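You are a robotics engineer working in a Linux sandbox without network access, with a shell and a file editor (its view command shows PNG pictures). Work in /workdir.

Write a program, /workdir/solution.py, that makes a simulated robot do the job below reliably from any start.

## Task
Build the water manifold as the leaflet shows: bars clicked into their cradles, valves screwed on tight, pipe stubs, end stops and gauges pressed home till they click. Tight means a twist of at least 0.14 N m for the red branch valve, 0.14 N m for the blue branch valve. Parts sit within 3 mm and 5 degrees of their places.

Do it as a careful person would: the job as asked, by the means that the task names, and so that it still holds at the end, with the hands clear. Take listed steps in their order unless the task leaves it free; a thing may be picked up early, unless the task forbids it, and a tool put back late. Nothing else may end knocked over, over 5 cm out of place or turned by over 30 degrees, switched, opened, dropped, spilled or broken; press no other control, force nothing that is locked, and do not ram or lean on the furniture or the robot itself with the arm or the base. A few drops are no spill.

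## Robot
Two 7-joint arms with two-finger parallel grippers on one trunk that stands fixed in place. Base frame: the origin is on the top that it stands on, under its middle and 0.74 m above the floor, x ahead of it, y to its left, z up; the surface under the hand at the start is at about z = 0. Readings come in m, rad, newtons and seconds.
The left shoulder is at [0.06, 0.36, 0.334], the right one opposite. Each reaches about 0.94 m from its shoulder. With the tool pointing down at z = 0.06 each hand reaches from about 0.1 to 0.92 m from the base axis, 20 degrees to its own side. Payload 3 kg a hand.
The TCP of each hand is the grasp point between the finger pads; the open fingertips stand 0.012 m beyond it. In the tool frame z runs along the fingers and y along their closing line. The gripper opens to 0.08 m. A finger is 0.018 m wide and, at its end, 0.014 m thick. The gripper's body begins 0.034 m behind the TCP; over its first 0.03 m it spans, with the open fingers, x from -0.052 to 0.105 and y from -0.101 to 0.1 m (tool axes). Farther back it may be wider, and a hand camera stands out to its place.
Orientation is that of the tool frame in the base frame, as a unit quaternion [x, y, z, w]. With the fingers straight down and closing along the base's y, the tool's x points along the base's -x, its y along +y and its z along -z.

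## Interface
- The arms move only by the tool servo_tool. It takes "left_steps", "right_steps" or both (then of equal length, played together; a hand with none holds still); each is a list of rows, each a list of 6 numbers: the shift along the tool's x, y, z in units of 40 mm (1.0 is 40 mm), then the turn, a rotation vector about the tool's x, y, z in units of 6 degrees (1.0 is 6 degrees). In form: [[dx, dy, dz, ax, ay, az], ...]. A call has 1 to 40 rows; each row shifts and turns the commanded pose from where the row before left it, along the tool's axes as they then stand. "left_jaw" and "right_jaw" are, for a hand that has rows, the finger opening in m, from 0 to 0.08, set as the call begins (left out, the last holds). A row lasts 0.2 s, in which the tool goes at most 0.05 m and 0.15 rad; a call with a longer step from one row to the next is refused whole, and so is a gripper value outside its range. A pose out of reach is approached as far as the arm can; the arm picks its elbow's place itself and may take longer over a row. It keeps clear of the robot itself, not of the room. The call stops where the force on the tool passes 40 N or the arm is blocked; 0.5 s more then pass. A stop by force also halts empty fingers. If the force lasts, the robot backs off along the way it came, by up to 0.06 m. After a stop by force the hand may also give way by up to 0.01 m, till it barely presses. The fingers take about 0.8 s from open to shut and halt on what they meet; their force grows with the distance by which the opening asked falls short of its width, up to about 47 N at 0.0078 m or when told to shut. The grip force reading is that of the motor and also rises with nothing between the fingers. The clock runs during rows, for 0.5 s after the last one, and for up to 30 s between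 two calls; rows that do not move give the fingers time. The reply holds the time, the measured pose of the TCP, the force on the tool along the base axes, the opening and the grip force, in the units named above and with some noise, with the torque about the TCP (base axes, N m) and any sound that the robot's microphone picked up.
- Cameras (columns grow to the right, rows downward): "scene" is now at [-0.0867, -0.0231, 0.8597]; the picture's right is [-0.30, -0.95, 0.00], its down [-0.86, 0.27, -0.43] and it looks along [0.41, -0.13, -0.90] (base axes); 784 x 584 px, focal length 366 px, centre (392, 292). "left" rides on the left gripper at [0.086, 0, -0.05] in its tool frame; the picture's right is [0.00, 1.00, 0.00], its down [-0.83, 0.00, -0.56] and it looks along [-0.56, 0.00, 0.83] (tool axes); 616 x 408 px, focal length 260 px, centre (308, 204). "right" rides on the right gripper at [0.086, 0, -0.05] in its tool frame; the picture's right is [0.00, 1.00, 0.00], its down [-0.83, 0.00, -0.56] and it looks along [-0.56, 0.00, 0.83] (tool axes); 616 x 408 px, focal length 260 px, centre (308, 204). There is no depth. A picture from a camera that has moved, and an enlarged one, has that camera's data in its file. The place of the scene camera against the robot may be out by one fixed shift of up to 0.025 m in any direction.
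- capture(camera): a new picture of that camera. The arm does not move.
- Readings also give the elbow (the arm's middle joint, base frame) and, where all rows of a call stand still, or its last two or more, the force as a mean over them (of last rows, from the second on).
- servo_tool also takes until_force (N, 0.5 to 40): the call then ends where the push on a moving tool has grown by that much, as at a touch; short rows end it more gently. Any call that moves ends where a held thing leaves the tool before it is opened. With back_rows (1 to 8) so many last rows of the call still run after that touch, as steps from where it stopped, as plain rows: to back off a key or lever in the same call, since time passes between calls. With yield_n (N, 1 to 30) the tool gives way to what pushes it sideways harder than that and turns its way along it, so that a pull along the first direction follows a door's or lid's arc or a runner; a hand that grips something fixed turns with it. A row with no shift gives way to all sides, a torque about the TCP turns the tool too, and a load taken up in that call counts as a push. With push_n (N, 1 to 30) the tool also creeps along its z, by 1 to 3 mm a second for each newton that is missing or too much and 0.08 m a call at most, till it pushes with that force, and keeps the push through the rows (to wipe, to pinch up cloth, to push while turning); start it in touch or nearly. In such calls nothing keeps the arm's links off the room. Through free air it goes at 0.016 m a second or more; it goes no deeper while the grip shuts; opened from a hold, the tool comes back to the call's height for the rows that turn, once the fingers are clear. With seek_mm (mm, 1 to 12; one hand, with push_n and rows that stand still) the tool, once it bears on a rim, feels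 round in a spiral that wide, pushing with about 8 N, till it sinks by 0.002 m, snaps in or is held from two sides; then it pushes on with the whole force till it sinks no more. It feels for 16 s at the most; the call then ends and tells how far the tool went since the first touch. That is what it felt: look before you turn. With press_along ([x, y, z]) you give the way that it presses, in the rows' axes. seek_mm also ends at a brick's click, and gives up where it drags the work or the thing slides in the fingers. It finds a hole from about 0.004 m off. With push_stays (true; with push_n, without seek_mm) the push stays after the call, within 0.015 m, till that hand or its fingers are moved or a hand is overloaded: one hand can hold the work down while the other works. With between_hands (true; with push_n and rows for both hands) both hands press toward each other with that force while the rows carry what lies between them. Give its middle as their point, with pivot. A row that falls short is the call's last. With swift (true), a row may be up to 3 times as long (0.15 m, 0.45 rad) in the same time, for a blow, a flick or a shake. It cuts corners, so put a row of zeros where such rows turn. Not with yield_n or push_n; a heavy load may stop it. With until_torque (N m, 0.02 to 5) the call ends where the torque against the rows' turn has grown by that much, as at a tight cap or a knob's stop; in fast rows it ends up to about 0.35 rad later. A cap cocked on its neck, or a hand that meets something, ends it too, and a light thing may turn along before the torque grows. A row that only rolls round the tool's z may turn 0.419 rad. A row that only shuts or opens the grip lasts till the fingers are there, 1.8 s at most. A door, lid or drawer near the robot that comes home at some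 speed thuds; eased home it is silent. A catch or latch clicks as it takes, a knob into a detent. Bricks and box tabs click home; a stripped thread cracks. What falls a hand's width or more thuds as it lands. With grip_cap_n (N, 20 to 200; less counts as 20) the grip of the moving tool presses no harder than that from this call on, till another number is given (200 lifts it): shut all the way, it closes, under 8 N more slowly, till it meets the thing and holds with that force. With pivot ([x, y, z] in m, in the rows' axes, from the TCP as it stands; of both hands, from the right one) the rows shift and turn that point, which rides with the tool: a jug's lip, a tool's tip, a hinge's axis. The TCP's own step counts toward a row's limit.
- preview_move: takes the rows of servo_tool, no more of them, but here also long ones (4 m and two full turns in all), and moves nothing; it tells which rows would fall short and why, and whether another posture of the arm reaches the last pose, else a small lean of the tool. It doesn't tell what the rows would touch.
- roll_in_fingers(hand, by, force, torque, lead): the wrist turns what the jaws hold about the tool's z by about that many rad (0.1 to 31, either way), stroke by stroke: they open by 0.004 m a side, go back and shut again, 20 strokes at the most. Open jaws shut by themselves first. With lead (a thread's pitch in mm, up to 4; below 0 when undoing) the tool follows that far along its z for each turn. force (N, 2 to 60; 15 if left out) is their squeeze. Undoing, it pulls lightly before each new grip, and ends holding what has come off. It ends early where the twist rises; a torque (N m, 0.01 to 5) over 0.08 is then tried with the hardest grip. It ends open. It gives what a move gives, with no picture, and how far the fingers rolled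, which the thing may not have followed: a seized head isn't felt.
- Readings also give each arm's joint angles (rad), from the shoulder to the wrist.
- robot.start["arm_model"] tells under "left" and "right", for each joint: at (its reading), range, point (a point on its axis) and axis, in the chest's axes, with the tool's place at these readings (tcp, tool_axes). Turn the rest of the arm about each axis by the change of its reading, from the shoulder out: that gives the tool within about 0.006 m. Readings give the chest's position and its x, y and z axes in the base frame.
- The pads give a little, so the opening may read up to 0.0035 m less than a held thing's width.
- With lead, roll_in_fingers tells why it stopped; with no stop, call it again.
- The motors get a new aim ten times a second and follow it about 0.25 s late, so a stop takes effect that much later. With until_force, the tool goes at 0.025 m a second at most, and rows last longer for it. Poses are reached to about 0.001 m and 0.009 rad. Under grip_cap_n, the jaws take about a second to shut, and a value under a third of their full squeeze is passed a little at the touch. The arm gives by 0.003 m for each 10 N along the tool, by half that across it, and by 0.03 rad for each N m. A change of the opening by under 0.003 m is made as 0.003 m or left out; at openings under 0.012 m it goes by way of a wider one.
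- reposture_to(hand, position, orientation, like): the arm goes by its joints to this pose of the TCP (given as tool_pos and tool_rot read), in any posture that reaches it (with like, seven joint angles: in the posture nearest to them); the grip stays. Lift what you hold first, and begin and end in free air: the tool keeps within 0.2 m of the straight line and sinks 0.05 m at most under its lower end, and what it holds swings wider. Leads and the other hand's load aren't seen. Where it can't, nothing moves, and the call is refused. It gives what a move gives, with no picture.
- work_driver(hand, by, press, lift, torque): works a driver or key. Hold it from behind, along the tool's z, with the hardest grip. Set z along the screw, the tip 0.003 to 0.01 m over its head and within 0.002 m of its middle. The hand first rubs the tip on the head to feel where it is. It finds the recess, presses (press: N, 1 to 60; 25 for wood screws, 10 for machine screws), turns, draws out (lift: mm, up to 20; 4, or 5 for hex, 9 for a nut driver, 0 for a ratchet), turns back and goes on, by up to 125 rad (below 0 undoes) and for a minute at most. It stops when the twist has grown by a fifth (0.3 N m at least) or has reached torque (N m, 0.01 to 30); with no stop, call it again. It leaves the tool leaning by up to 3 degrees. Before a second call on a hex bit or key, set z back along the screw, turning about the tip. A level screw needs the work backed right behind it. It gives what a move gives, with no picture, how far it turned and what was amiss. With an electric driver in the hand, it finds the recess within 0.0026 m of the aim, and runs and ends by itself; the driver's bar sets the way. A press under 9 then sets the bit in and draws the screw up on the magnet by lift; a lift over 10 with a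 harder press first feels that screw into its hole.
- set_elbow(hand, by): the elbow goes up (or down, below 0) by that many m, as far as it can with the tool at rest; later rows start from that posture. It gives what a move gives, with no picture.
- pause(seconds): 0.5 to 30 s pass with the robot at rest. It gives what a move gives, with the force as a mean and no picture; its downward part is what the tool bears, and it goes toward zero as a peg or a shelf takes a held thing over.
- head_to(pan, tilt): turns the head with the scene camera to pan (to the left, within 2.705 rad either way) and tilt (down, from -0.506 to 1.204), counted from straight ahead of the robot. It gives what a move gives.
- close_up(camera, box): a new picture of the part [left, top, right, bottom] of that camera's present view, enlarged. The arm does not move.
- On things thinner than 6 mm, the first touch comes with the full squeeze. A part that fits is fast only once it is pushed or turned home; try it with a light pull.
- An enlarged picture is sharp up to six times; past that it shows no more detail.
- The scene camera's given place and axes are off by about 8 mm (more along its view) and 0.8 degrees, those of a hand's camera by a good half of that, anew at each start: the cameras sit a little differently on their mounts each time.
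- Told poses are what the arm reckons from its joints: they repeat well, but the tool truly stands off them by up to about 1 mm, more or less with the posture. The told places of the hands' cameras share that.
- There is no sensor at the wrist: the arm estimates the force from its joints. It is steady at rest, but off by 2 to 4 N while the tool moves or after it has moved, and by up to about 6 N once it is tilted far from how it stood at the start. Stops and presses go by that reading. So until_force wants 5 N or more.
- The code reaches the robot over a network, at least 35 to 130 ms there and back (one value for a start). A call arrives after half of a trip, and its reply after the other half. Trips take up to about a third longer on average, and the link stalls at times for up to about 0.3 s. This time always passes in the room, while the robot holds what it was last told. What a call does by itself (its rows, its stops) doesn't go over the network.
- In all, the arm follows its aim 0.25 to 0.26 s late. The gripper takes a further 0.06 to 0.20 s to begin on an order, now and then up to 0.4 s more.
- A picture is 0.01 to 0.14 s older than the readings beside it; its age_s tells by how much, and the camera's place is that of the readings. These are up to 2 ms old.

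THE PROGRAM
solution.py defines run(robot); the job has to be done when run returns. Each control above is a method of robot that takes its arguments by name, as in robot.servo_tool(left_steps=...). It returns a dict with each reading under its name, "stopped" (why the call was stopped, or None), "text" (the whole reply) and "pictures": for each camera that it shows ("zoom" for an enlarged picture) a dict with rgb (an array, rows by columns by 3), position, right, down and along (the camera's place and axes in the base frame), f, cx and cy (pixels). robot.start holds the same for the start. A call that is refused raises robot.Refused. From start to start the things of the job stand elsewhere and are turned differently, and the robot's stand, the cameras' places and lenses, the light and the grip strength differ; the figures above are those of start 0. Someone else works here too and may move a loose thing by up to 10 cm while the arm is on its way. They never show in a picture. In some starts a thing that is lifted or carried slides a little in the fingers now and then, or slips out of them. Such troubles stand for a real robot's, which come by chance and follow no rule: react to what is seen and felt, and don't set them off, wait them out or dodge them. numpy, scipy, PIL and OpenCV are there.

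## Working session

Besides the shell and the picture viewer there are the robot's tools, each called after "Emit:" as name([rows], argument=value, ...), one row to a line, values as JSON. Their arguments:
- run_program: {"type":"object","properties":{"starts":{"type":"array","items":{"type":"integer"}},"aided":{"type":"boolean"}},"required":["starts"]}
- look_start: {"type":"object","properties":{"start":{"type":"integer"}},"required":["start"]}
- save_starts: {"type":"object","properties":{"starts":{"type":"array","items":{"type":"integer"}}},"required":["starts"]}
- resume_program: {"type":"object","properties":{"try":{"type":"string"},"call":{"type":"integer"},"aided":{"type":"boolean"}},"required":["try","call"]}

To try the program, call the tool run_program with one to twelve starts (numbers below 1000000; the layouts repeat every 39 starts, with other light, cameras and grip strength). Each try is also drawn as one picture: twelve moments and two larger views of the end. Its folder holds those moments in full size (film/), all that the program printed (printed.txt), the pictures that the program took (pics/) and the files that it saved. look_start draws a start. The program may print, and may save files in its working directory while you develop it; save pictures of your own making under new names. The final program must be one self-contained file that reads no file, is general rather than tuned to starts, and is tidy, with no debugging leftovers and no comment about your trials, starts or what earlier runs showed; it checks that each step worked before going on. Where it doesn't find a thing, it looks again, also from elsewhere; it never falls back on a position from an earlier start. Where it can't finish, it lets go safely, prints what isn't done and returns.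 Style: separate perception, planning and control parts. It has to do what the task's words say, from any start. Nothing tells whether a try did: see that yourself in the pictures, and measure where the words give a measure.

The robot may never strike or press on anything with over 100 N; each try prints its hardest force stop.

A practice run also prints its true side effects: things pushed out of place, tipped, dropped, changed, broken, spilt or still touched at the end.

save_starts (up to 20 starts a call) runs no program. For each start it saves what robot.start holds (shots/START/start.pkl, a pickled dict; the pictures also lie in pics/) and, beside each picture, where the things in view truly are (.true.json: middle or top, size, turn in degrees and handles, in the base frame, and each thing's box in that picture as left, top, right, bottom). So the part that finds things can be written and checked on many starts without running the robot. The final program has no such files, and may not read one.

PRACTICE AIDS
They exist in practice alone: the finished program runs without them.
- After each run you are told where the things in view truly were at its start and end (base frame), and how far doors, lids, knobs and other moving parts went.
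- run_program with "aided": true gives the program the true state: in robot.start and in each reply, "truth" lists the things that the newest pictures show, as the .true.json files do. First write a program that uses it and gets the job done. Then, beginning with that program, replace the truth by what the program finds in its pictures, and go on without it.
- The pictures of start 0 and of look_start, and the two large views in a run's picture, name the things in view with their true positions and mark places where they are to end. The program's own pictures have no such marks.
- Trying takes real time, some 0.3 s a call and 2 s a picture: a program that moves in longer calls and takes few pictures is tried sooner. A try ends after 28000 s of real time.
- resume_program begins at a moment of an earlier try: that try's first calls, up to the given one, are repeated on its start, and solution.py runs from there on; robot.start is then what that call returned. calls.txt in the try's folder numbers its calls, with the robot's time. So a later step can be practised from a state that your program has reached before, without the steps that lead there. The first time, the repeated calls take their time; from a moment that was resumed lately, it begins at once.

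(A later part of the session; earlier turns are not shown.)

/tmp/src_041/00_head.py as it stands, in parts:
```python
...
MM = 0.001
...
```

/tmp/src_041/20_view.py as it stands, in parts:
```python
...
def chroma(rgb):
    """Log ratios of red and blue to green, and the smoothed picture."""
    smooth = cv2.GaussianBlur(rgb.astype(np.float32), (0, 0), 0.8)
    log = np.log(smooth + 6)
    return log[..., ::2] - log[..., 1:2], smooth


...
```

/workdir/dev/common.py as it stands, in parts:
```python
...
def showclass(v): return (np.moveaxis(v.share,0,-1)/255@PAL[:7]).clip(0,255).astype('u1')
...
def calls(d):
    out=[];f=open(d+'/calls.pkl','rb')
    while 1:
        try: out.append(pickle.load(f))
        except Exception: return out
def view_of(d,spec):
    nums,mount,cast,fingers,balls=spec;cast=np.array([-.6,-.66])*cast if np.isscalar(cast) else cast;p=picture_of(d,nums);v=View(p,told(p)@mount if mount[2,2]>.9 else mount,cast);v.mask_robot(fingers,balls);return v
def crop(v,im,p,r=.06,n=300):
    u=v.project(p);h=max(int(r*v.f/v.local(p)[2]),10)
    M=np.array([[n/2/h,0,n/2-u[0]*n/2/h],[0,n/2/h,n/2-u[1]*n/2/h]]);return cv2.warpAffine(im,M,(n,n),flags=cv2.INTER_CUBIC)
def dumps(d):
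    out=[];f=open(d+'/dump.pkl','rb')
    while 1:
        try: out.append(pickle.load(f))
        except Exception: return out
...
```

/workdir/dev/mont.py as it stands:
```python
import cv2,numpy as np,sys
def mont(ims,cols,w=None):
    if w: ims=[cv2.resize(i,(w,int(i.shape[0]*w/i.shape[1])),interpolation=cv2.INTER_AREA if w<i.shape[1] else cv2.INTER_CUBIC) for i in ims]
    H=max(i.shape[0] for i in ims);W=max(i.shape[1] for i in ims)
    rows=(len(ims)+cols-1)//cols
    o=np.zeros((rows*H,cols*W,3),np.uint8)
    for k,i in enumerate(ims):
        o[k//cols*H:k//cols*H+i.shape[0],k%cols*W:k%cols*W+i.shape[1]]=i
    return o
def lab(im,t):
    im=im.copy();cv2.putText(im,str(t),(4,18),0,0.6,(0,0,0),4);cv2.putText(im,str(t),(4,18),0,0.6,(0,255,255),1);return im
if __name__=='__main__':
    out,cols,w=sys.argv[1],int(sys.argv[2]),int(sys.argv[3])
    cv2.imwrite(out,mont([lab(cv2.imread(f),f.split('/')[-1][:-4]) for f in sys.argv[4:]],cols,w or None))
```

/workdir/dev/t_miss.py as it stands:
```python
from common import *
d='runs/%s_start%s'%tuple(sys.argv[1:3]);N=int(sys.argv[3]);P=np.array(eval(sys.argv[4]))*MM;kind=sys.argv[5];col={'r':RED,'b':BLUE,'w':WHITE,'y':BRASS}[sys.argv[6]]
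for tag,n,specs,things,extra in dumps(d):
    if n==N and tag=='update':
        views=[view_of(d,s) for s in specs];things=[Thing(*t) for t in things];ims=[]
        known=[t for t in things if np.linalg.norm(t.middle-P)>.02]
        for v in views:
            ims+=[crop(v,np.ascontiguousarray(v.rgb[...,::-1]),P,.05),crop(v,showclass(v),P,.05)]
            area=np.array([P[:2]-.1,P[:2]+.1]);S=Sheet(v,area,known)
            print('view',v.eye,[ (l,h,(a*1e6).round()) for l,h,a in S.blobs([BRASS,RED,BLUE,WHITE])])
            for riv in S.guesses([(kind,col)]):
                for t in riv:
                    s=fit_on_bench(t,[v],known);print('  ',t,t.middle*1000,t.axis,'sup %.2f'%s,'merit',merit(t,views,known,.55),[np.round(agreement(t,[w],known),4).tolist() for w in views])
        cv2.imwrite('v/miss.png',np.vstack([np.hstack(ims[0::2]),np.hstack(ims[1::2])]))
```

```bash
cd /workdir && python3 dev/t_miss.py 043 43 610 "(267,-10,29)" valve b; cat src/20_view.py
```

```text
view [ 0.277 -0.095  0.188] [(array([169, 172], dtype=int32), array([189, 204], dtype=int32), array([1385.,  138.,  818.,    0.,  433.,  128.,  231.], dtype=float32))]


# ======================================================================================
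# Perception: pictures
# ======================================================================================

BENCH_CHROMA = np.array([-0.113, -0.064])  # the grey-green top in white light


def soft(x):
    return np.clip(0.5 + x, 0, 1)


def chroma(rgb):
    """Log ratios of red and blue to green, and the smoothed picture."""
    smooth = cv2.GaussianBlur(rgb.astype(np.float32), (0, 0), 0.8)
    log = np.log(smooth + 6)
    return log[..., ::2] - log[..., 1:2], smooth


def colour_cast(views, middle):
    """How far off its usual chroma some views show the bench top, which is most of what lies round a place."""
    x, y = np.meshgrid(np.linspace(-0.2, 0.2, 40), np.linspace(-0.42, 0.42, 80))
    points, seen = np.stack([x + middle[0], y + middle[1], 0 * x], -1), []
    for view in views:
        u, v = view.project(points[view.shows(points) & view.steep(points)]).round().astype(int).T
        seen.append(chroma(view.rgb)[0][v, u])
    seen = np.concatenate(seen)
    off = np.linalg.norm(seen - np.median(seen, 0), axis=1)
    return np.median(seen[off <= np.median(off)], 0) - BENCH_CHROMA


def classify(rgb, cast):
    """The share of each colour class in each pixel; glare may be brass as well as wood."""
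    ratios, smooth = chroma(rgb)
    (r, b), level = np.moveaxis(ratios - np.float32(cast), -1, 0), smooth.mean(-1) + 6
    glare = soft((smooth[..., :2].min(-1) - 228) / 20)
    share = np.zeros((7,) + r.shape, np.float32)
    rest = np.ones_like(r)
    for colour, evidence in ((RED, (r + 0.3 * b - 0.32) / 0.16), (BLUE, (b - 0.5 * r - 0.36) / 0.2),
                             (BRASS, (0.5 * r - b - 0.45 * np.maximum(r, 0) - 0.43) / 0.1),
                             (BENCH, (-r - 0.6 * b - 0.07 - 0.4 * glare) / 0.06), (WOOD, (r - b - 0.17) / 0.1)):
        share[colour] = rest * soft(evidence)
        rest = rest - share[colour]
    share[BRASS] += glare * share[WOOD]
    small = [cv2.resize(m, None, fx=0.125, fy=0.125, interpolation=cv2.INTER_AREA)
             for m in (share[BENCH] * level, share[BENCH])]
    lit, weight = (cv2.GaussianBlur(m, (0, 0), len(m) / 8) + 0.02 * m.mean() for m in small)
    bench = cv2.resize((lit + 0.01) / (weight + 1e-4), r.shape[::-1])
    share[WHITE] = rest * np.maximum(soft((level / bench - 1.2) / 0.4), glare)
    share[GREY] = rest - share[WHITE]
    return share


class View:
    """A picture, with the pose of its camera."""

    def __init__(self, picture, pose, cast):
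        self.pose = pose
        self.f, self.centre = picture["f"], np.array([picture["cx"], picture["cy"]]) - 0.5
        self.rgb = picture["rgb"]
        self.share = (255 * classify(self.rgb, cast)).clip(0, 255).round().astype(np.uint8)
        self.size = np.array(self.rgb.shape[1::-1])
        self.screen = np.full(self.rgb.shape[:2], np.inf, np.float32)

    @property
    def eye(self):
        return self.pose[:3, 3]

    def local(self, points):
        return (np.asarray(points) - self.eye) @ self.pose[:3, :3]

    def project(self, points):
        p = self.local(points)
        return p[..., :2] / np.maximum(p[..., 2:], 0.005) * self.f + self.centre

    def rays(self, pixels):
        xy = (np.asarray(pixels) - self.centre) / self.f
        return unit(np.concatenate([xy, np.ones_like(xy[..., :1])], -1) @ self.pose[:3, :3].T)

    def contains(self, pixels, border=0):
        return ((pixels >= border) & (pixels <= self.size - 1 - border)).all(-1)

    def mask_robot(self, fingers, balls):
        """Notes where the hand's own fingers and other parts of the robot hide the room."""
        self.screen[:] = np.inf
        depths = self.local(balls[:, :3])[:, 2]
        for k in np.argsort(-depths):
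            if depths[k] > balls[k, 3] + 0.02:
                cv2.circle(self.screen, self.project(balls[k, :3]).astype(int).tolist(),
                           int(balls[k, 3] * self.f / depths[k]), float(np.linalg.norm(balls[k, :3] - self.eye)), -1)
        for corners in fingers:
            ring = cv2.convexHull(self.project(corners).astype(np.int32))
            cv2.fillConvexPoly(self.screen, ring, 0.0)
            cv2.polylines(self.screen, [ring], True, 0.0, int(0.03 * self.f))

    def shows(self, points, border=0):
        """Whether points lie in the picture with nothing of the robot before them."""
        pixels = self.project(points)
        u, v = np.moveaxis(np.clip(pixels.round(), 0, self.size - 1).astype(int), -1, 0)
        return self.contains(pixels, border) & (self.screen[v, u] > np.linalg.norm(points - self.eye, axis=-1))

    def steep(self, points, least=0.4):
        """Whether the camera looks down on points steeply enough to tell where they lie."""
        return unit(self.eye - points)[..., 2] > least

    def true_to_colour(self, thing):
        """Whether a thing is seen from high enough for its colours to count; at a flat angle they fade."""
        return self.steep(thing.middle, 0.62)

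    def sample(self, pixels):
        """Colour shares at an array (n x m x 2) of pixel places."""
        where = np.ascontiguousarray(pixels, np.float32)
        return np.stack([cv2.remap(layer, where, None, cv2.INTER_LINEAR, borderMode=cv2.BORDER_REPLICATE)
                         for layer in self.share], -1) / np.float32(255)

    def trace(self, pixels, things):
        """What each pixel meets first: distance, index of the thing (-1: none), solid, colour."""
        rays = self.rays(pixels)
        depth = np.full(len(rays), np.inf)
        owner, solid = np.full((2, len(rays)), -1)
        colour = np.full(len(rays), BENCH)
        for k, thing in enumerate(things):
            to_middle = thing.middle - self.eye
            near = np.flatnonzero(to_middle @ to_middle - (rays @ to_middle) ** 2 < thing.shape.radius ** 2)
            if len(near):
                t = thing.shape.hit(carry(inverse(thing.pose), self.eye), rays[near] @ thing.pose[:3, :3])
                first = t.min(1) < depth[near]
                near, t = near[first], t[first]
                depth[near], owner[near], solid[near] = t.min(1), k, t.argmin(1)
                colour[near] = thing.shape.colours[solid[near]]
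        return depth, owner, solid, colour
```

```bash
cd /workdir && cat > /tmp/t2.py <<'EOF'
import sys;sys.path.insert(0,'/workdir/dev')
from common import *
ims=[]
for d,N,P in (('runs/043_start43',409,(267,-10,29)),('runs/043_start43',610,(267,-10,29)),('runs/042_start62',312,(295,-426,29)),('runs/043_start56',1310,(339,-718,29))):
  P=np.array(P)*MM
  for tag,n,specs,things,extra in dumps(d):
    if n==N and tag=='update':
        v=view_of(d,specs[-1]);ra,sm=chroma(v.rgb);ra=ra-specs[-1][2]
        r,b=ra[...,0],ra[...,1]
        f=lambda a,lo,hi:cv2.applyColorMap(((a-lo)/(hi-lo)*255).clip(0,255).astype('u1'),cv2.COLORMAP_JET)
        ims.append(np.hstack([crop(v,i,P,.045,250) for i in (np.ascontiguousarray(v.rgb[...,::-1]),showclass(v),f(r,-.3,.3),f(-b,0,.8))]))
cv2.imwrite('v/miss.png',np.vstack(ims))
EOF
python3 /tmp/t2.py
```

```text
(no output)
```

View /workdir/v/miss.png

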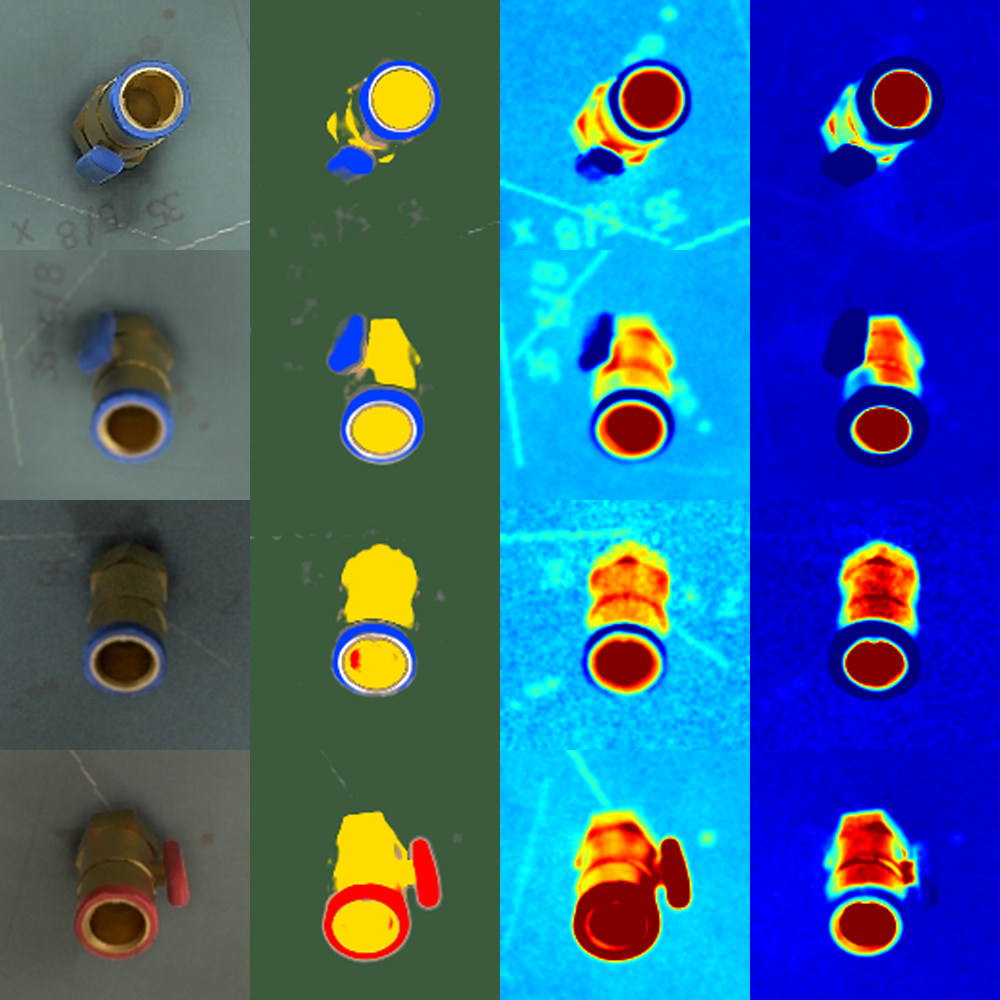

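```bash
cd /workdir && cat src/42_room.py src/44_station.py; cat dev/t_slips.py
```

```text
# ======================================================================================
# Planning: free ways for an arm
# ======================================================================================

AMPLE = 30 * MM  # more clearance than this is not worked out
LINK_MARGIN = 12 * MM  # the links keep this much farther off than the hand
SELF_MARGIN = 22 * MM  # the robot keeps this far from itself
ROUND_FOOT = Shape([rod(ANY, 99, 0, 250)], 8 * MM)  # and lets no hand this near to an arm's foot


@dataclass
class Load:
    """What a hand is like on a way: its opening, and the thing in it with its pose in the tool's frame."""
    opening: float
    thing: Thing = None
    hold: np.ndarray = None

    def shape(self):
        return hand_shape(round(self.opening / MM))

    def points(self):
        points = self.thing.shape.points
        return carry(self.hold, points[::1 + len(points) // 300])


def apart(links, tools, load, theirs):
    """Room that an arm's links, hand and load have from other balls of the robot, less the margins."""
    spans = np.linalg.norm(links[:, :, None, :3] - theirs[:, None, :, :3], axis=-1)
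    free = (spans - links[:, :, None, 3] - theirs[:, None, :, 3]).min((1, 2)) - SELF_MARGIN
    middles = ((theirs[..., :3] - tools[:, None, :3, 3]) @ tools[:, :3, :3]).reshape(-1, 3)
    distance = load.shape.distance(middles) - SELF_MARGIN
    if load.thing:
        distance = np.minimum(distance, load.thing.shape.distance(carry(inverse(load.hold), middles)) - LINK_MARGIN)
    return np.minimum(free, (distance.reshape(len(tools), -1) - theirs[..., 3]).min(1))


class Room:
    """What one arm has to keep clear of; the other arm may stand in any of several postures."""

    def __init__(self, arm, things, other_balls, bench):
        self.arm, self.other_balls, self.bench = arm, other_balls, bench
        self.points = np.concatenate([t.points for t in things])
        self.tree = KDTree(self.points)
        self.hand_points = np.concatenate([self.points] + [ROUND_FOOT.points + arm.foot * (1, side, 1) for side in (1, -1)])

    def hand_clearance(self, tools, load):
        """Room between the hand and the things, and between the hand and the bench, for each pose."""
        corners = carry(tools, load.shape.corners)
        low, high = corners.min(1) - AMPLE, corners.max(1) + AMPLE
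        points = self.hand_points[((self.hand_points > low.min(0)) & (self.hand_points < high.max(0))).all(1)]
        free = np.full(len(tools), AMPLE)
        for k, T in enumerate(tools):
            near = points[((points > low[k]) & (points < high[k])).all(1)]
            near = (near - T[:3, 3]) @ T[:3, :3]
            near = near[(np.abs(near - load.shape.middle) < np.ptp(load.shape.corners, axis=0) / 2 + AMPLE).all(1)]
            if len(near):
                free[k] = min(AMPLE, load.shape.distance(near).min())
        return free, corners[..., 2].min(1)

    def nearest(self, points, limit=AMPLE):
        return np.minimum(self.tree.query(points, distance_upper_bound=limit)[0], limit)

    def link_clearance(self, q, load):
        """Room round the links, and between the hand and the robot, less the margins."""
        balls, tools = self.arm.balls(q), self.arm.tool_pose(q)
        links = balls[:, :-len(HAND_BALLS)]
        far = links[:, self.arm.ball_links[:links.shape[1]] >= 2]
        free = (self.nearest(far[..., :3], 0.11) - far[..., 3]).min(1)
        (_, y0), (x1, y1) = self.bench
        outer = balls[:, self.arm.ball_links >= 2]
        x, y, z, r = np.moveaxis(outer, -1, 0)
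        beside = np.maximum(np.minimum(y1 + 0.1 - y, y - y0 + 0.1), np.minimum(z - 0.35, y - y0 + 0.33))
        free = np.minimum.reduce([free, (np.minimum(x1 + 0.02 - x, beside) - r).min(1), (far[..., 2] - far[..., 3]).min(1)])
        from_other = np.full(len(q), -np.inf)
        for theirs in self.other_balls:
            near = from_other < AMPLE
            if near.any():
                from_other[near] = np.maximum(from_other[near], apart(links[near], tools[near], load, theirs[None]))
        from_trunk = apart(links[:, len(ARM_BALLS) - 6:], tools, load, balls[:, self.arm.ball_links <= 1])
        return np.minimum.reduce([free - LINK_MARGIN, from_other, from_trunk])

    def clearance(self, q, load):
        tools = self.arm.tool_pose(q)
        free = [*self.hand_clearance(tools, load), self.link_clearance(q, load)]
        if load.thing:
            points = carry(tools, load.points)
            free += [self.nearest(points).min(1) - 2 * MM, points[..., 2].min(1)]
        return np.minimum.reduce(free)


class Router:
    """Finds a way in joint space that keeps well clear, save near its two ends."""
    WANTED = 24 * MM

    def __init__(self, room, load, start, goal):
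        self.room, self.arm, self.load, self.start, self.goal = room, room.arm, load, start, goal
        ends = np.array([start, goal])
        self.end_tools = self.arm.tool_pose(ends)
        self.end_free = room.clearance(ends, load) - 2 * MM
        self.most_tilt = max(np.arccos(-self.end_tools[:, 2, 2].clip(-1, 1)).max() + 0.3, 1.2)
        self.known = {}

    def steps(self, a, b):
        n = int(np.abs(b - a) @ (0.7, 0.7, 0.5, 0.5, 0.25, 0.25, 0.13) / 0.016) + 2
        return a + np.linspace(0, 1, n)[:, None] * (b - a)

    def free(self, a, b):
        key = a.tobytes() + b.tobytes()
            q = self.steps(a, b)
            self.known[key] = self.all_free(q[len(q) // 2 % 5::5]) and self.all_free(q)

    def all_free(self, q):
        tools = self.arm.tool_pose(q)
        from_ends = np.linalg.norm(tools[:, None, :3, 3] - self.end_tools[:, :3, 3], axis=-1)
        wanted = np.minimum((self.end_free + 0.15 * np.maximum(from_ends - 0.05, 0)).min(1), self.WANTED)
        if self.load.thing:
            over_bench = within(tools[:, :3, 3], self.room.bench)
            if not over_bench.all() or np.arccos(-tools[:, 2, 2].clip(-1, 1)).max() > self.most_tilt:
                return False
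        return bool((self.room.clearance(q, self.load) >= wanted).all())

    def ladder(self, q):
        """A posture, and the same with the tool raised ever higher."""
        rungs, tool = [q], self.arm.tool_pose(q)
        for height in (0.04, 0.08, 0.13, 0.19, 0.26):
            rungs.append(self.arm.follow(rungs[-1][None], raised(tool, height)[None])[0][0])
            if not self.free(rungs[-2], rungs[-1]):
                return rungs[:-1]
        return rungs

    def route(self):
        """Postures from the start to the goal, or None."""
        if self.free(self.start, self.goal):
            return [self.start, self.goal]
        up, down = self.ladder(self.start), self.ladder(self.goal)
        pairs = sorted(itertools.product(range(len(up)), range(len(down))), key=lambda p: sum(p) + max(p))
        for i, j in pairs:
            if self.free(up[i], down[j]):
                return self.shorten(up[:i + 1] + down[j::-1])
        for i, j in pairs[::3]:
            middle = (up[i] + down[j]) / 2
            for q2, q4 in ((0.0, 2.3), (-0.4, 2.3), (-0.6, 2.0)):
                via = np.array([middle[0], q2, 0, q4, 0, np.pi - q4 - q2, middle[6]])
                if self.free(up[i], via) and self.free(via, down[j]):
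                    return self.shorten(up[:i + 1] + [via] + down[j::-1])
        return self.grow(up, down)

    def grow(self, up, down):
        """Grows a random tree from each end till the two meet."""
        random = np.random.default_rng(0)
        trees = [[ladder[:k + 1] for k in range(len(ladder))] for ladder in (up, down)]
        for k in range(500):
            ours, theirs = trees[k % 2], trees[1 - k % 2]
            share = random.random(7)
            aim = share * self.start + (1 - share) * self.goal + random.normal(0, 0.6, 7)
            aim = aim.clip(self.arm.low + 0.05, self.arm.high - 0.05)
            path = min(ours, key=lambda p: np.linalg.norm(p[-1] - aim))
            q = path[-1] + (aim - path[-1]) * min(1, random.uniform(0.2, 1) / np.linalg.norm(aim - path[-1]))
            if self.free(path[-1], q):
                ours.append(path + [q])
                other = min(theirs, key=lambda p: np.linalg.norm(p[-1] - q))
                if self.free(q, other[-1]):
                    whole = ours[-1] + other[::-1]
                    return self.shorten(whole[::-1] if k % 2 else whole)
        return None

    def shorten(self, path):
        short, k = [path[0]], 0
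        while k < len(path) - 1:
            k = next(j for j in range(len(path) - 1, k, -1) if j == k + 1 or self.free(path[k], path[j]))
            short.append(path[k])
        return short


# ======================================================================================
# Planning: where a hand can work
# ======================================================================================

@dataclass
class Station:
    """A tool pose to work at, the posture there, and the one from which the hand comes straight down."""
    hand: str
    tool: np.ndarray
    lift: float
    low: np.ndarray
    posture: np.ndarray
    cost: float

    @property
    def hover(self):
        return raised(self.tool, self.lift)


def crowding(room, tools, load, lift, least=1.4 * MM):
    """What it costs to bring the hand down to these poses past the things; inf where it can't."""
    cost = np.zeros(len(tools))
    for height in np.r_[0, np.arange(0.02, lift + 0.019, 0.02)]:
        ok = np.flatnonzero(np.isfinite(cost))
        if len(ok):
            free, over_bench = room.hand_clearance(raised(tools[ok], height), load)
            tight = np.where((free > least) & (over_bench > 1.2 * MM), 5 * np.exp(-(free - 2 * MM) / (4 * MM)), np.inf)
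            cost[ok] = np.maximum(cost[ok], tight)
    return cost


def stations(room, tools, load, lift, now):
    """The best station for each tool pose, or None; `now` is the arm's present posture."""
    arm, best = room.arm, [None] * len(tools)
    costs = crowding(room, tools, load, lift)
    usable = np.flatnonzero(np.isfinite(costs))
    if not len(usable):
        return best
    index, q = arm.postures(tools[usable])
    keep = arm.margin(q) > 0.03
    index, q = usable[index[keep]], q[keep]
    travel = 0.03 * ((q - now) ** 2 @ (2, 2, 2, 1, 1, 1, 0.3))
    order = np.lexsort((arm.strain(q) + travel, index))
    index, q, travel = index[order], q[order], travel[order]
    rank = np.arange(len(index)) - np.searchsorted(index, index)
    for first, last in ((0, 2), (2, 8), (8, 32)):
        chosen = np.flatnonzero((rank >= first) & (rank < last) & np.array([b is None for b in best])[index])
        posture, worst = q[chosen], np.zeros(len(chosen))
        for height in np.linspace(0, lift, int(lift / 0.03) + 2):
            if not len(chosen):
                break
            posture, reached = arm.follow(posture, raised(tools[index[chosen]], height))
            free = room.link_clearance(posture, load)
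            worst = np.maximum(worst, arm.strain(posture) + 3 * np.exp(-np.maximum(free, 0) / (10 * MM)))
            ok = reached & (arm.margin(posture) > 0.02) & (free > 0)
            chosen, posture, worst = chosen[ok], posture[ok], worst[ok]
        for k, low, high, cost in zip(index[chosen], q[chosen], posture, worst + travel[chosen] + costs[index[chosen]]):
            if best[k] is None or cost < best[k].cost:
                best[k] = Station(arm.hand, tools[k], lift, low, high, cost)
    return best


def cheapest(options):
    return min((o for o in options if o is not None), key=lambda o: o.cost, default=None)
from common import *
import re
n=0
for d in sorted(glob.glob('/workdir/runs/03[3-7]_start*')+glob.glob('/workdir/runs/04[1-9]_start*')):
    if not os.path.exists(d+'/log.txt'): continue
    L=open(d+'/log.txt').read().split('\n');board=None;plan=None;n+=1
    for k,l in enumerate(L):
        if ' survey ' in l: board=np.array(eval(re.search(r'board (\[.*?\])',l)[1]))
        if ' PLAN ' in l and 'NONE' not in l: plan=re.search(r's (left|right) (\w+) (.*?) (\[.*?\])',l)
        if 'SETBACK' in l and ('slipped' in l or 'left the tool' in l):
            st=[x for x in L[max(k-3,0):k] if 'pos' in x];pos=np.array(eval(re.search(r'pos (\[.*?\])',st[-1])[1])) if st else None
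            new=None
            for x in L[k:k+14]:
                m=re.search(r"\('%s', (\[.*?\])"%plan[3],x.split('gone')[0])
                if m and ('update new' in x or 'STRAYS' in x): new=np.array(eval(m[1]));break
            p0=np.array(eval(plan[4]))
            print(d[-11:],plan[2],plan[3].ljust(16),'from',(p0-board)[:2].round(),'noticed at',pos is not None and (pos-board).round(),'landed',new is not None and (new-board).round(),new is not None and 'ON BOARD'*int(abs(new-board)[0]<95 and abs(new-board)[1]<155))
print(n)
```

```bash
cd /workdir && grep -a -H "left the tool\|slipped out" runs/04[0-3]_start*/log.txt runs/03[89]_start*/log.txt | grep -av SETBACK | sed 's/runs.//; s/.log.txt//; s/stopped (\(.*\) hand): the held thing left the tool/\1/' | cut -c1-130
```

```text
041_start54: 337.4 #238     servo stopped in row 6 (right hand): the held thing left the tool heard None pos [233.7, 187.2, 88.4] 
041_start54:1578.5 #1152     repos left heard None pos [538.1, -87.6, 123.8] F [-0.7, 0.4, 2.3] w 0.0
041_start54:2506.2 #1833     servo stopped in row 5 (left hand): the held thing left the tool heard None pos [438.0, 351.5, 66.3] 
041_start56: 910.6 #645     servo stopped in row 5 (right hand): the held thing left the tool heard None pos [440.6, -675.8, 111.8
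041_start56:1024.2 #740     repos right heard thud pos [471.0, -200.8, 176.2] F [2.2, 0.4, 1.7] w 0.0
041_start56:1338.2 #977     servo stopped in row 4 (right hand): the held thing left the tool heard None pos [504.9, 107.4, 63.5] 
041_start56:1946.3 #1419     repos left heard None pos [536.4, 419.6, 97.3] F [1.6, -1.7, -0.6] w 0.0
041_start61:1674.3 #1231     repos left heard None pos [585.0, 160.1, 92.9] F [-1.2, -1.1, -0.2] w 0.0
041_start61:1934.2 #1431     repos right heard thud pos [392.5, -320.6, 202.3] F [-1.4, 0.9, 0.5] w 0.0
041_start62:2256.7 #1670     servo stopped in row 5 (right hand): the held thing left the tool heard None pos [403.0, 242.6, 153.2
042_start54:5178.7 #3978     repos right heard None pos [510.2, -521.8, 66.9] F [-0.8, 3.3, -1.3] w 0.0023
042_start56: 376.5 #264     servo stopped in row 6 (right hand): the held thing left the tool heard None pos [265.0, -407.2, 87.6]
042_start56:3821.4 #2868     servo stopped in row 4 (right hand): the held thing left the tool heard None pos [441.1, -676.9, 99.6
042_start61:5212.7 #4124     servo stopped in row 5 (right hand): the held thing left the tool heard None pos [210.6, -806.7, 71.1
042_start62:5797.9 #4509     servo stopped in row 5 (left hand): the held thing left the tool heard None pos [226.3, 120.3, 105.6]
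043_start42: 207.9 #144     servo stopped in row 6 (right hand): the held thing left the tool heard None pos [180.5, -786.6, 81.6]
043_start42: 252.5 #180     repos right heard None pos [405.7, -616.5, 175.8] F [0.8, 1.0, -2.3] w 0.0
043_start42: 496.1 #362     repos right heard thud pos [205.2, -810.6, 199.1] F [-1.7, -2.4, 3.3] w 0.0
043_start42: 742.1 #531     servo stopped in row 6 (right hand): the held thing left the tool heard None pos [282.3, -572.9, 86.7]
043_start42: 812.9 #583     servo stopped in row 5 (right hand): the held thing left the tool heard None pos [244.8, -703.4, 109.0
043_start42:3077.3 #2239     servo stopped in row 6 (left hand): the held thing left the tool heard None pos [398.3, 97.4, 125.7] 
043_start42:3466.6 #2526     servo stopped in row 6 (left hand): the held thing left the tool heard None pos [549.7, 64.8, 84.3] F
043_start43: 357.2 #237     repos left heard thud pos [388.7, 813.7, 229.7] F [2.7, -1.3, -0.9] w 0.0
043_start43: 580.8 #380     repos right heard None pos [267.3, 3.3, 136.6] F [-0.8, 0.6, -1.4] w 0.0
043_start43: 895.8 #585     repos right heard thud pos [519.4, -314.9, 250.7] F [-0.9, -0.9, -0.9] w 0.0
043_start43:1967.6 #1427     servo stopped in row 6 (left hand): the held thing left the tool heard None pos [178.2, 787.7, 126.0]
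043_start43:2337.8 #1687     repos left heard thud pos [407.4, 687.3, 192.1] F [1.6, -0.2, -0.5] w 0.0
043_start43:2375.7 #1719     repos left heard None pos [318.2, 775.9, 93.6] F [1.0, 0.4, 0.7] w 0.0
043_start54:1183.4 #866     servo stopped in row 5 (right hand): the held thing left the tool heard None pos [436.0, -142.5, 62.5]
043_start54:1660.6 #1221     servo stopped in row 6 (left hand): the held thing left the tool heard None pos [331.8, 380.0, 86.9] 
043_start54:2034.1 #1502     servo stopped in row 5 (left hand): the held thing left the tool heard None pos [559.1, 465.4, 105.6]
043_start54:3007.3 #2227     servo stopped in row 6 (right hand): the held thing left the tool heard None pos [306.1, -569.6, 99.4
043_start56:1454.9 #1034     repos right heard thud pos [547.8, -507.7, 240.9] F [0.2, -0.7, 1.1] w 0.0
043_start61: 184.9 #140     repos right heard None pos [154.3, -755.7, 151.4] F [0.7, 1.1, 1.8] w 0.0
043_start61: 445.9 #313     servo stopped in row 5 (right hand): the held thing left the tool heard None pos [193.5, -463.5, 68.1]
043_start61: 527.7 #369     servo stopped in row 5 (right hand): the held thing left the tool heard None pos [180.9, -770.9, 65.5]
043_start61:3091.5 #2302     repos right heard thud pos [431.4, -308.4, 203.1] F [-0.1, -0.2, -0.4] w 0.0
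043_start62: 144.6 #111     repos right heard None pos [90.4, -643.7, 104.7] F [0.1, -0.5, -0.5] w 0.0
043_start62: 198.1 #151     repos right heard None pos [63.8, -655.4, 101.0] F [-1.4, -0.3, -1.3] w 0.0
043_start62:1284.6 #960     servo stopped in row 6 (right hand): the held thing left the tool heard None pos [577.5, -523.3, 82.1]
043_start62:2729.7 #2052     servo stopped in row 5 (right hand): the held thing left the tool heard None pos [466.9, -402.8, 69.4
```

```bash
cd /workdir && cat > dev/t_restart.py <<'EOF'
from common import *
import re
run=sys.argv[1]
for d in sorted(glob.glob('runs/%s_start*'%run)):
    L=open(d+'/log.txt',errors='ignore').read().split('\n');C=calls(d)
    for k,l in enumerate(L):
        if l.endswith('RESTART'):
            n=int(l.split('#')[1].split()[0])
            pre=[x for x in L[:k] if 'valve 0.00' in x][-1];post=[x for x in L[k:] if 'valve 0.00' in x or 'drove' in x or 'RESTART' in x][1:4]
            if len(post)<3 or 'drove' not in post[1]: continue
            f=lambda x:[eval(m) for m in re.findall(r'\[.*?\]',x)]
            a,b,c=f(pre),f(post[0]),f(post[2])
            cs=[x for x in C if n<x[0]<n+25];i=next(j for j,x in enumerate(cs) if x[2].get('grip_cap_n')==28);j=next(j for j,x in enumerate(cs) if x[2].get('grip_cap_n')==200)
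            h='left' if 'left_steps' in cs[i][2] else 'right';z0=cs[i][3][h+'_tool_pos'][2];p0=np.array(cs[i][3][h+'_tool_pos'])
            print(d[-2:],n,'LATE' if c[1][2]-b[1][2]<-6 else '    ','z %.1f>%.1f'%(a[0][2],b[0][2]),'tilt',b[1][:2],'yaw %.0f>%.0f>%.0f'%(a[1][2],b[1][2],c[1][2]),'w%.1f'%(cs[i][3][h+'_gripper_width']*1e3),' '.join('%.1f/%.0f'%((x[3][h+'_tool_pos'][2]-z0)*1e3,x[3].get(h+'_mean force',x[3][h+'_force'])[2]) for x in cs[i:j+1]),'xy',((np.array(cs[j-1][3][h+'_tool_pos'])-p0)[:2]*1e3).round(1),np.round(cs[j-1][3][h+'_force'][:2]))
EOF
python3 dev/t_restart.py 043
```

```text
42 898      z 6.5>6.5 tilt [0.0, 0.0] yaw -3>12>13 w23.0 0.0/1 4.6/-0 5.4/0 2.6/1 0.3/1 0.2/6 0.2/9 0.2/11 0.2/12 0.2/12 0.2/10 0.2/10 0.2/8 0.2/2 xy [ 0.  -0.1] [2. 0.]
42 1135      z 6.9>6.5 tilt [0.0, 0.0] yaw -165>1>-0 w23.0 0.0/-0 4.7/-1 5.0/-2 2.9/-1 0.1/-1 0.1/4 0.1/8 0.1/7 0.1/11 0.1/10 0.1/8 0.1/8 0.1/8 0.1/6 0.1/1 xy [0.1 0.2] [ 1. -0.]
42 1503      z 6.2>6.4 tilt [0.0, 0.0] yaw -6>0>1 w23.0 0.0/1 4.5/-1 4.5/-0 2.2/-1 0.1/-1 0.0/6 0.0/8 0.0/9 0.1/8 0.1/10 0.0/10 0.0/9 0.0/9 0.0/6 0.0/-0 xy [ 0.1 -0.3] [ 2. -3.]
42 1742      z 6.5>6.6 tilt [0.0, 0.0] yaw 11>0>1 w23.0 0.0/3 4.8/0 4.8/0 2.3/-0 0.3/2 0.3/8 0.3/10 0.2/9 0.2/11 0.2/11 0.2/8 0.2/9 0.2/7 0.1/1 xy [0.1 0. ] [1. 1.]
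42 1964      z 6.4>6.2 tilt [0.0, 0.0] yaw -3>0>0 w23.0 0.0/0 4.6/-2 4.9/-1 2.2/-1 0.1/0 0.1/7 0.1/9 0.1/9 0.1/11 0.1/9 0.1/8 0.1/6 0.0/0 xy [0.1 0.1] [ 1. -1.]
43 738 LATE z 6.9>6.5 tilt [0.0, 0.0] yaw -4>12>-1 w22.8 0.0/2 4.3/-3 4.0/-4 1.5/-2 0.3/3 0.2/7 0.2/7 0.1/8 0.2/8 0.2/6 0.2/6 0.2/6 0.2/4 0.1/-0 xy [-0.2 -0.5] [-2.  1.]
43 1817 LATE z 6.4>6.0 tilt [0.0, 0.0] yaw -3>2>-13 w23.2 0.0/2 3.5/-3 3.8/-1 1.6/-1 -0.1/1 -0.1/5 -0.2/8 -0.2/9 -0.2/11 -0.2/9 -0.2/9 -0.2/7 -0.2/7 -0.1/5 -0.1/-0 xy [ 0.3 -0.1] [-1.  1.]
43 2077 LATE z 6.1>6.3 tilt [0.0, 0.0] yaw -12>1>-14 w23.2 0.0/6 2.6/-1 2.5/-1 0.1/-2 0.1/3 0.0/7 0.0/9 0.0/7 0.0/7 0.0/6 0.1/1 xy [ 0.2 -0.7] [-0.  2.]
43 2307 LATE z 5.6>6.4 tilt [0.0, 0.0] yaw -13>1>-14 w22.8 0.0/2 3.7/-1 3.5/-2 1.3/-2 -0.3/2 -0.3/6 -0.4/8 -0.4/9 -0.4/7 -0.4/8 -0.4/6 -0.3/0 xy [0.  0.3] [-1.  0.]
49 529      z 5.8>6.5 tilt [0.0, 0.0] yaw -1>-13>-12 w23.0 0.0/-0 4.3/-2 4.6/-2 1.9/-1 -0.1/1 -0.1/7 -0.1/9 -0.1/10 -0.1/10 -0.1/12 -0.1/10 -0.1/8 -0.1/8 -0.1/8 -0.1/6 -0.2/1 xy [0.3 0.1] [ 0. -1.]
49 774      z 6.4>5.9 tilt [0.0, 0.0] yaw -172>1>0 w23.0 0.0/-0 5.1/-3 4.8/-1 2.4/-2 0.1/-1 0.1/5 0.0/7 0.0/8 0.0/10 0.0/8 0.0/8 0.0/5 0.0/0 xy [ 0.  -0.9] [ 2. -4.]
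49 1136      z 5.9>5.9 tilt [0.0, 0.0] yaw 6>1>1 w23.0 0.0/1 4.7/-2 4.1/-1 1.7/-0 0.4/1 0.4/7 0.4/9 0.4/11 0.3/9 0.3/11 0.3/9 0.3/9 0.3/8 0.2/1 xy [0.1 0. ] [ 1. -0.]
49 1350      z 6.4>6.1 tilt [0.0, 0.0] yaw -13>0>1 w23.0 0.0/-1 4.6/-2 4.5/-3 2.2/-2 0.0/-1 0.0/6 0.0/7 -0.1/9 0.0/7 0.0/7 0.0/4 -0.1/-1 xy [-0.1  0.2] [ 0. -3.]
49 1564      z 5.9>5.6 tilt [0.0, 0.0] yaw 5>0>1 w23.0 0.0/-0 5.5/-3 5.5/-4 2.6/-3 0.4/-2 0.4/3 0.4/8 0.4/6 0.4/9 0.4/6 0.4/6 0.4/6 0.4/3 0.4/-1 xy [0.  0.1] [ 2. -4.]
54 497      z 6.2>6.3 tilt [0.0, 0.0] yaw -3>12>13 w22.8 0.0/1 4.9/-3 4.8/-0 2.5/-2 0.4/0 0.4/6 0.4/11 0.4/10 0.4/7 0.4/7 0.4/3 0.3/-0 xy [-0.3  0.1] [2. 0.]
54 738      z 6.6>6.1 tilt [0.0, 0.0] yaw -148>0>-0 w23.1 0.0/-1 4.9/-1 5.3/2 3.0/-1 -0.1/-1 -0.1/11 -0.1/10 -0.1/14 -0.1/12 -0.1/7 -0.2/0 xy [-0.6 -0.9] [-1.  0.]
54 1333      z 6.2>6.1 tilt [0.0, 0.0] yaw 11>1>1 w22.8 0.0/1 4.5/-1 5.0/-1 2.5/-0 0.2/0 0.2/8 0.2/10 0.2/8 0.2/8 0.2/7 0.2/1 xy [0.3 0.2] [-1. -0.]
56 480      z 6.0>6.6 tilt [0.0, 0.0] yaw 2>11>11 w22.9 0.0/1 4.5/-0 5.0/-0 1.9/0 0.0/2 0.0/10 0.0/10 0.0/13 0.0/11 0.0/11 0.0/9 0.0/1 xy [0.1 0.1] [2. 0.]
56 720      z 6.9>6.2 tilt [0.0, 0.0] yaw -168>0>0 w22.9 0.0/3 5.2/0 5.0/1 2.6/1 0.2/-4 0.1/9 0.2/6 0.1/2 xy [0.8 0.1] [-1. -0.]
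56 1136      z 6.4>6.6 tilt [0.0, 0.0] yaw -5>0>0 w22.9 0.0/1 4.7/-2 4.8/-2 2.0/-2 0.1/1 0.1/5 0.1/7 0.0/9 0.1/9 0.1/6 0.0/1 xy [-0.1 -0.1] [0. 1.]
56 1384      z 6.4>6.5 tilt [0.0, 0.0] yaw -12>0>-0 w22.9 0.0/0 4.6/-3 4.1/-1 1.9/-0 0.3/0 0.3/7 0.3/9 0.2/10 0.2/10 0.2/12 0.2/10 0.2/10 0.2/7 0.1/-1 xy [-0.1  0. ] [ 1. -1.]
56 1592      z 6.3>6.2 tilt [0.0, 0.0] yaw 7>1>1 w22.9 0.0/-0 5.0/-2 5.2/-2 2.7/-1 0.4/0 0.3/8 0.3/8 0.3/9 0.3/9 0.3/12 0.3/9 0.3/9 0.3/6 0.3/0 xy [-0.4  0.2] [-0. -4.]
57 560      z 5.7>5.6 tilt [0.0, 0.0] yaw -2>-12>-12 w22.9 0.0/-0 4.6/-3 4.8/-2 2.0/-2 0.0/-0 0.0/3 0.0/7 -0.1/7 -0.1/10 -0.1/7 -0.1/7 -0.1/7 -0.1/5 -0.1/-1 xy [ 0.1 -0.2] [-2. -2.]
57 803      z 5.9>5.6 tilt [0.0, 0.0] yaw -173>0>0 w23.0 0.0/-0 4.7/-1 5.3/-2 2.6/-1 0.4/-1 0.4/5 0.4/7 0.4/9 0.4/10 0.4/8 0.4/8 0.4/8 0.4/6 0.3/-1 xy [-0.2  0.1] [-3. -2.]
57 1459      z 5.1>5.2 tilt [0.0, 0.0] yaw -12>0>-0 w22.9 0.0/-1 5.3/-3 4.9/-2 2.6/-2 0.1/-2 0.1/3 0.0/6 0.0/7 0.0/9 0.0/9 0.0/7 0.0/7 0.0/5 0.0/-1 xy [0.1 0.1] [-1. -3.]
57 1652      z 6.4>6.2 tilt [0.0, 0.0] yaw -6>1>1 w23.0 0.0/-1 4.8/-3 5.0/-2 2.5/-2 0.3/0 0.3/6 0.3/8 0.3/8 0.3/9 0.3/9 0.3/7 0.3/7 0.3/5 0.1/-1 xy [0.1 0. ] [-0. -4.]
59 561      z 6.2>6.2 tilt [0.0, 0.0] yaw 2>-12>-14 w23.0 0.0/1 4.6/-1 4.3/0 2.1/-0 0.1/0 0.1/7 0.0/12 0.0/12 0.0/9 0.0/9 0.0/6 0.0/-1 xy [ 0.  -0.2] [ 3. -2.]
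59 800      z 6.8>6.3 tilt [0.0, 0.0] yaw 148>1>0 w23.0 0.0/1 4.9/-1 5.0/-1 2.8/-1 0.7/-2 0.7/7 0.6/10 0.6/9 0.6/12 0.6/9 0.6/9 0.6/6 0.5/-1 xy [0.1 0.3] [2. 2.]
59 1388      z 6.0>6.3 tilt [0.0, 0.0] yaw -13>0>-1 w23.0 0.0/1 4.8/-1 4.4/-1 2.5/-1 0.2/2 0.2/6 0.2/9 0.2/11 0.2/10 0.2/8 0.2/8 0.2/8 0.2/5 0.1/1 xy [0.2 0.2] [ 2. -5.]
60 349      z 6.2>6.2 tilt [0.0, 0.0] yaw 6>2>1 w23.0 0.0/2 4.7/-1 4.1/0 1.7/0 0.5/5 0.5/10 0.5/13 0.5/12 0.5/8 0.5/2 xy [0.  0.1] [ 3. -2.]
60 542      z 5.0>5.1 tilt [0.0, 0.0] yaw 0>-12>-13 w23.0 0.0/3 4.5/-0 4.1/1 1.8/1 0.0/3 0.0/7 0.0/11 0.0/11 0.0/8 -0.1/3 xy [-0.3 -0.1] [1. 2.]
60 781 LATE z 5.4>5.0 tilt [0.0, 0.0] yaw -173>1>-11 w23.0 0.0/6 2.1/-0 2.2/-0 0.8/3 0.7/9 0.3/11 0.3/13 0.3/14 0.3/14 0.3/12 0.3/12 0.3/12 0.3/10 0.2/2 xy [-0.6 -0.5] [ 2. -0.]
60 1026 LATE z 5.3>5.1 tilt [0.0, 0.0] yaw -170>-0>-14 w23.0 0.0/9 0.5/-0 0.5/1 0.6/5 0.5/11 0.5/13 0.5/15 0.5/17 0.5/15 0.5/15 0.6/13 0.6/2 xy [-1.4 -0.4] [4. 0.]
60 1412      z 5.1>5.3 tilt [0.0, 0.0] yaw 11>1>0 w23.0 0.0/3 4.7/0 4.5/0 2.6/0 0.1/1 0.1/9 0.1/7 0.1/11 0.1/12 0.0/12 0.1/10 0.1/8 0.0/1 xy [ 0.1 -0.3] [ 2. -1.]
60 1611      z 5.3>5.3 tilt [0.0, 0.0] yaw -4>0>-0 w23.0 0.0/3 4.8/-0 3.9/-0 1.7/0 0.3/2 0.3/8 0.3/10 0.3/10 0.3/12 0.3/12 0.3/9 0.3/9 0.3/7 0.1/1 xy [0. 0.] [1. 1.]
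60 1813      z 4.7>4.7 tilt [0.0, 0.0] yaw -9>0>0 w23.0 0.0/3 4.5/0 4.3/1 2.7/2 0.3/3 0.2/9 0.2/11 0.2/13 0.2/12 0.2/15 0.2/12 0.2/12 0.2/11 0.2/11 0.3/8 0.2/3 xy [0.2 0.2] [2. 4.]
61 693      z 5.7>5.0 tilt [0.0, 0.0] yaw -173>12>12 w22.9 0.0/-1 4.9/-1 4.9/0 2.4/-1 0.4/-1 0.3/5 0.3/7 0.4/7 0.3/11 0.3/10 0.3/9 0.3/9 0.3/8 0.2/0 xy [-0.2 -0.2] [ 1. -1.]
61 932      z 5.6>5.0 tilt [0.0, 0.0] yaw -167>1>2 w22.9 0.0/-1 4.3/-1 4.5/-1 2.0/-1 0.2/-0 0.1/5 0.1/7 0.1/10 0.1/8 0.1/0 xy [-0.4 -0.6] [ 0. -3.]
61 1330 LATE z 6.2>6.3 tilt [0.0, 0.0] yaw -4>0>-14 w22.9 0.0/2 4.3/0 3.7/-1 1.7/-1 -0.1/2 -0.2/9 -0.2/9 -0.2/12 -0.2/8 -0.2/8 -0.1/6 -0.2/0 xy [ 0.7 -0.2] [-0.  3.]
61 1589      z 6.3>6.5 tilt [0.0, 0.0] yaw 12>1>-1 w22.9 0.0/-0 4.9/-1 6.0/0 3.1/0 0.6/-0 0.5/7 0.5/13 0.5/10 0.5/6 0.5/2 xy [ 0.  -0.1] [1. 4.]
61 1946      z 5.7>5.7 tilt [0.0, 0.0] yaw -4>1>0 w22.9 0.0/1 4.8/-1 5.0/-2 2.5/-1 0.2/1 0.2/7 0.1/9 0.2/6 0.1/0 xy [-0.2  0.1] [-0.  1.]
61 2130      z 5.3>5.4 tilt [0.0, 0.0] yaw -4>0>1 w22.9 0.0/-0 4.7/-2 4.2/-1 2.1/-1 0.2/2 0.2/6 0.2/10 0.2/9 0.2/12 0.2/9 0.2/9 0.2/7 0.1/1 xy [-0.2 -0.1] [1. 1.]
62 567      z 6.5>6.1 tilt [0.0, 0.0] yaw -2>11>12 w23.0 0.0/1 4.6/-1 4.5/-2 2.2/-0 0.0/1 0.0/7 0.0/9 0.0/11 0.0/8 -0.1/0 xy [-0.2  0.1] [-1. -1.]
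62 823      z 6.4>6.1 tilt [0.0, 0.0] yaw -8>0>-2 w22.8 0.0/1 5.0/-2 5.5/-0 2.8/-0 0.5/1 0.5/6 0.5/11 0.4/10 0.4/11 0.4/9 0.4/9 0.4/9 0.4/7 0.4/1 xy [-0.3  0. ] [-0.  0.]
62 1416      z 6.5>6.4 tilt [0.0, 0.0] yaw 11>0>2 w22.8 0.0/0 4.8/-2 5.0/-2 2.6/-1 0.2/2 0.2/8 0.2/8 0.2/11 0.2/9 0.2/11 0.2/10 0.2/9 0.2/7 0.1/1 xy [0.1 0.2] [-0. -3.]
62 1623      z 6.2>6.3 tilt [0.0, 0.0] yaw -16>1>-0 w22.8 0.0/-0 0.0/-13 4.2/-2 2.0/-1 0.2/1 0.2/9 0.2/9 0.2/11 0.2/8 0.2/7 0.2/9 0.2/4 0.1/0 xy [ 0.2 -0.4] [-0. -3.]
63 509      z 6.5>6.3 tilt [0.0, 0.0] yaw -1>-12>-12 w22.8 0.0/1 4.5/-1 4.8/-0 2.2/0 -0.1/1 -0.1/7 -0.1/9 -0.1/10 -0.1/10 -0.1/12 -0.1/12 -0.1/10 -0.1/10 -0.1/10 -0.1/8 -0.1/1 xy [0.  0.1] [-1. -2.]
63 754      z 6.5>6.1 tilt [0.0, 0.0] yaw -171>1>1 w22.8 0.0/0 5.0/-2 4.9/-2 2.9/-1 0.1/-1 0.1/6 0.1/8 0.0/10 0.0/11 0.0/9 0.0/9 0.0/7 0.0/1 xy [ 1.1 -0.3] [-0. -1.]
63 1150      z 6.3>6.1 tilt [0.0, 0.0] yaw -4>0>0 w22.8 0.0/1 4.9/-1 5.2/-1 2.8/0 0.2/1 0.1/5 0.1/9 0.1/10 0.1/11 0.1/9 0.1/9 0.1/8 0.0/1 xy [ 0.3 -0.2] [-0.  2.]
63 1389      z 6.9>6.4 tilt [0.0, 0.0] yaw -11>0>-1 w22.8 0.0/-1 4.9/-3 4.9/-1 2.6/-1 0.3/0 0.3/7 0.3/9 0.3/10 0.3/7 0.2/0 xy [0.2 0.1] [-3. -0.]
68 563      z 6.3>6.5 tilt [0.0, 0.0] yaw -1>-13>-13 w22.9 0.0/0 4.8/-2 4.0/-4 1.9/-4 0.4/-1 0.4/5 0.4/7 0.4/6 0.4/8 0.4/6 0.4/6 0.4/6 0.4/4 0.3/-1 xy [0.3 0.1] [ 0. -2.]
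68 806      z 6.7>6.7 tilt [0.0, 0.0] yaw -172>0>0 w22.9 0.0/-1 5.5/-3 5.1/-2 5.1/2 0.0/0 0.0/5 0.0/8 0.0/10 0.0/12 0.0/14 -0.1/14 -0.1/13 -0.1/13 -0.1/11 -0.1/-1 xy [0.5 0.5] [ 0. -2.]
68 1201 LATE z 6.1>6.3 tilt [0.0, 0.0] yaw -6>0>-16 w22.9 0.0/-1 4.0/-4 4.3/-2 2.0/-1 0.3/1 0.2/6 0.2/8 0.2/9 0.3/7 0.1/-0 xy [0.3 0. ] [ 1. -2.]
68 1456      z 6.4>6.1 tilt [0.0, 0.0] yaw 12>2>-3 w23.0 0.0/2 3.8/-3 4.0/-2 1.8/-2 0.0/-0 0.0/5 0.0/6 0.0/8 0.0/10 0.0/7 0.0/7 0.0/7 0.0/5 0.0/-2 xy [ 0.3 -0.1] [-0. -3.]
68 1643      z 6.7>6.8 tilt [0.0, 0.0] yaw -8>0>1 w22.9 0.0/0 4.6/-3 4.6/-2 2.1/-2 0.1/0 0.1/4 0.1/8 0.1/10 0.1/8 0.1/8 0.1/5 0.0/-0 xy [0.  0.1] [ 1. -3.]
68 1832      z 6.3>6.7 tilt [0.0, 0.0] yaw 5>0>1 w22.9 0.0/1 5.3/-2 5.9/-2 3.0/-1 0.3/-0 0.2/6 0.2/8 0.2/10 0.2/9 0.2/7 0.2/2 xy [-0.1  0. ] [ 0. -3.]
```

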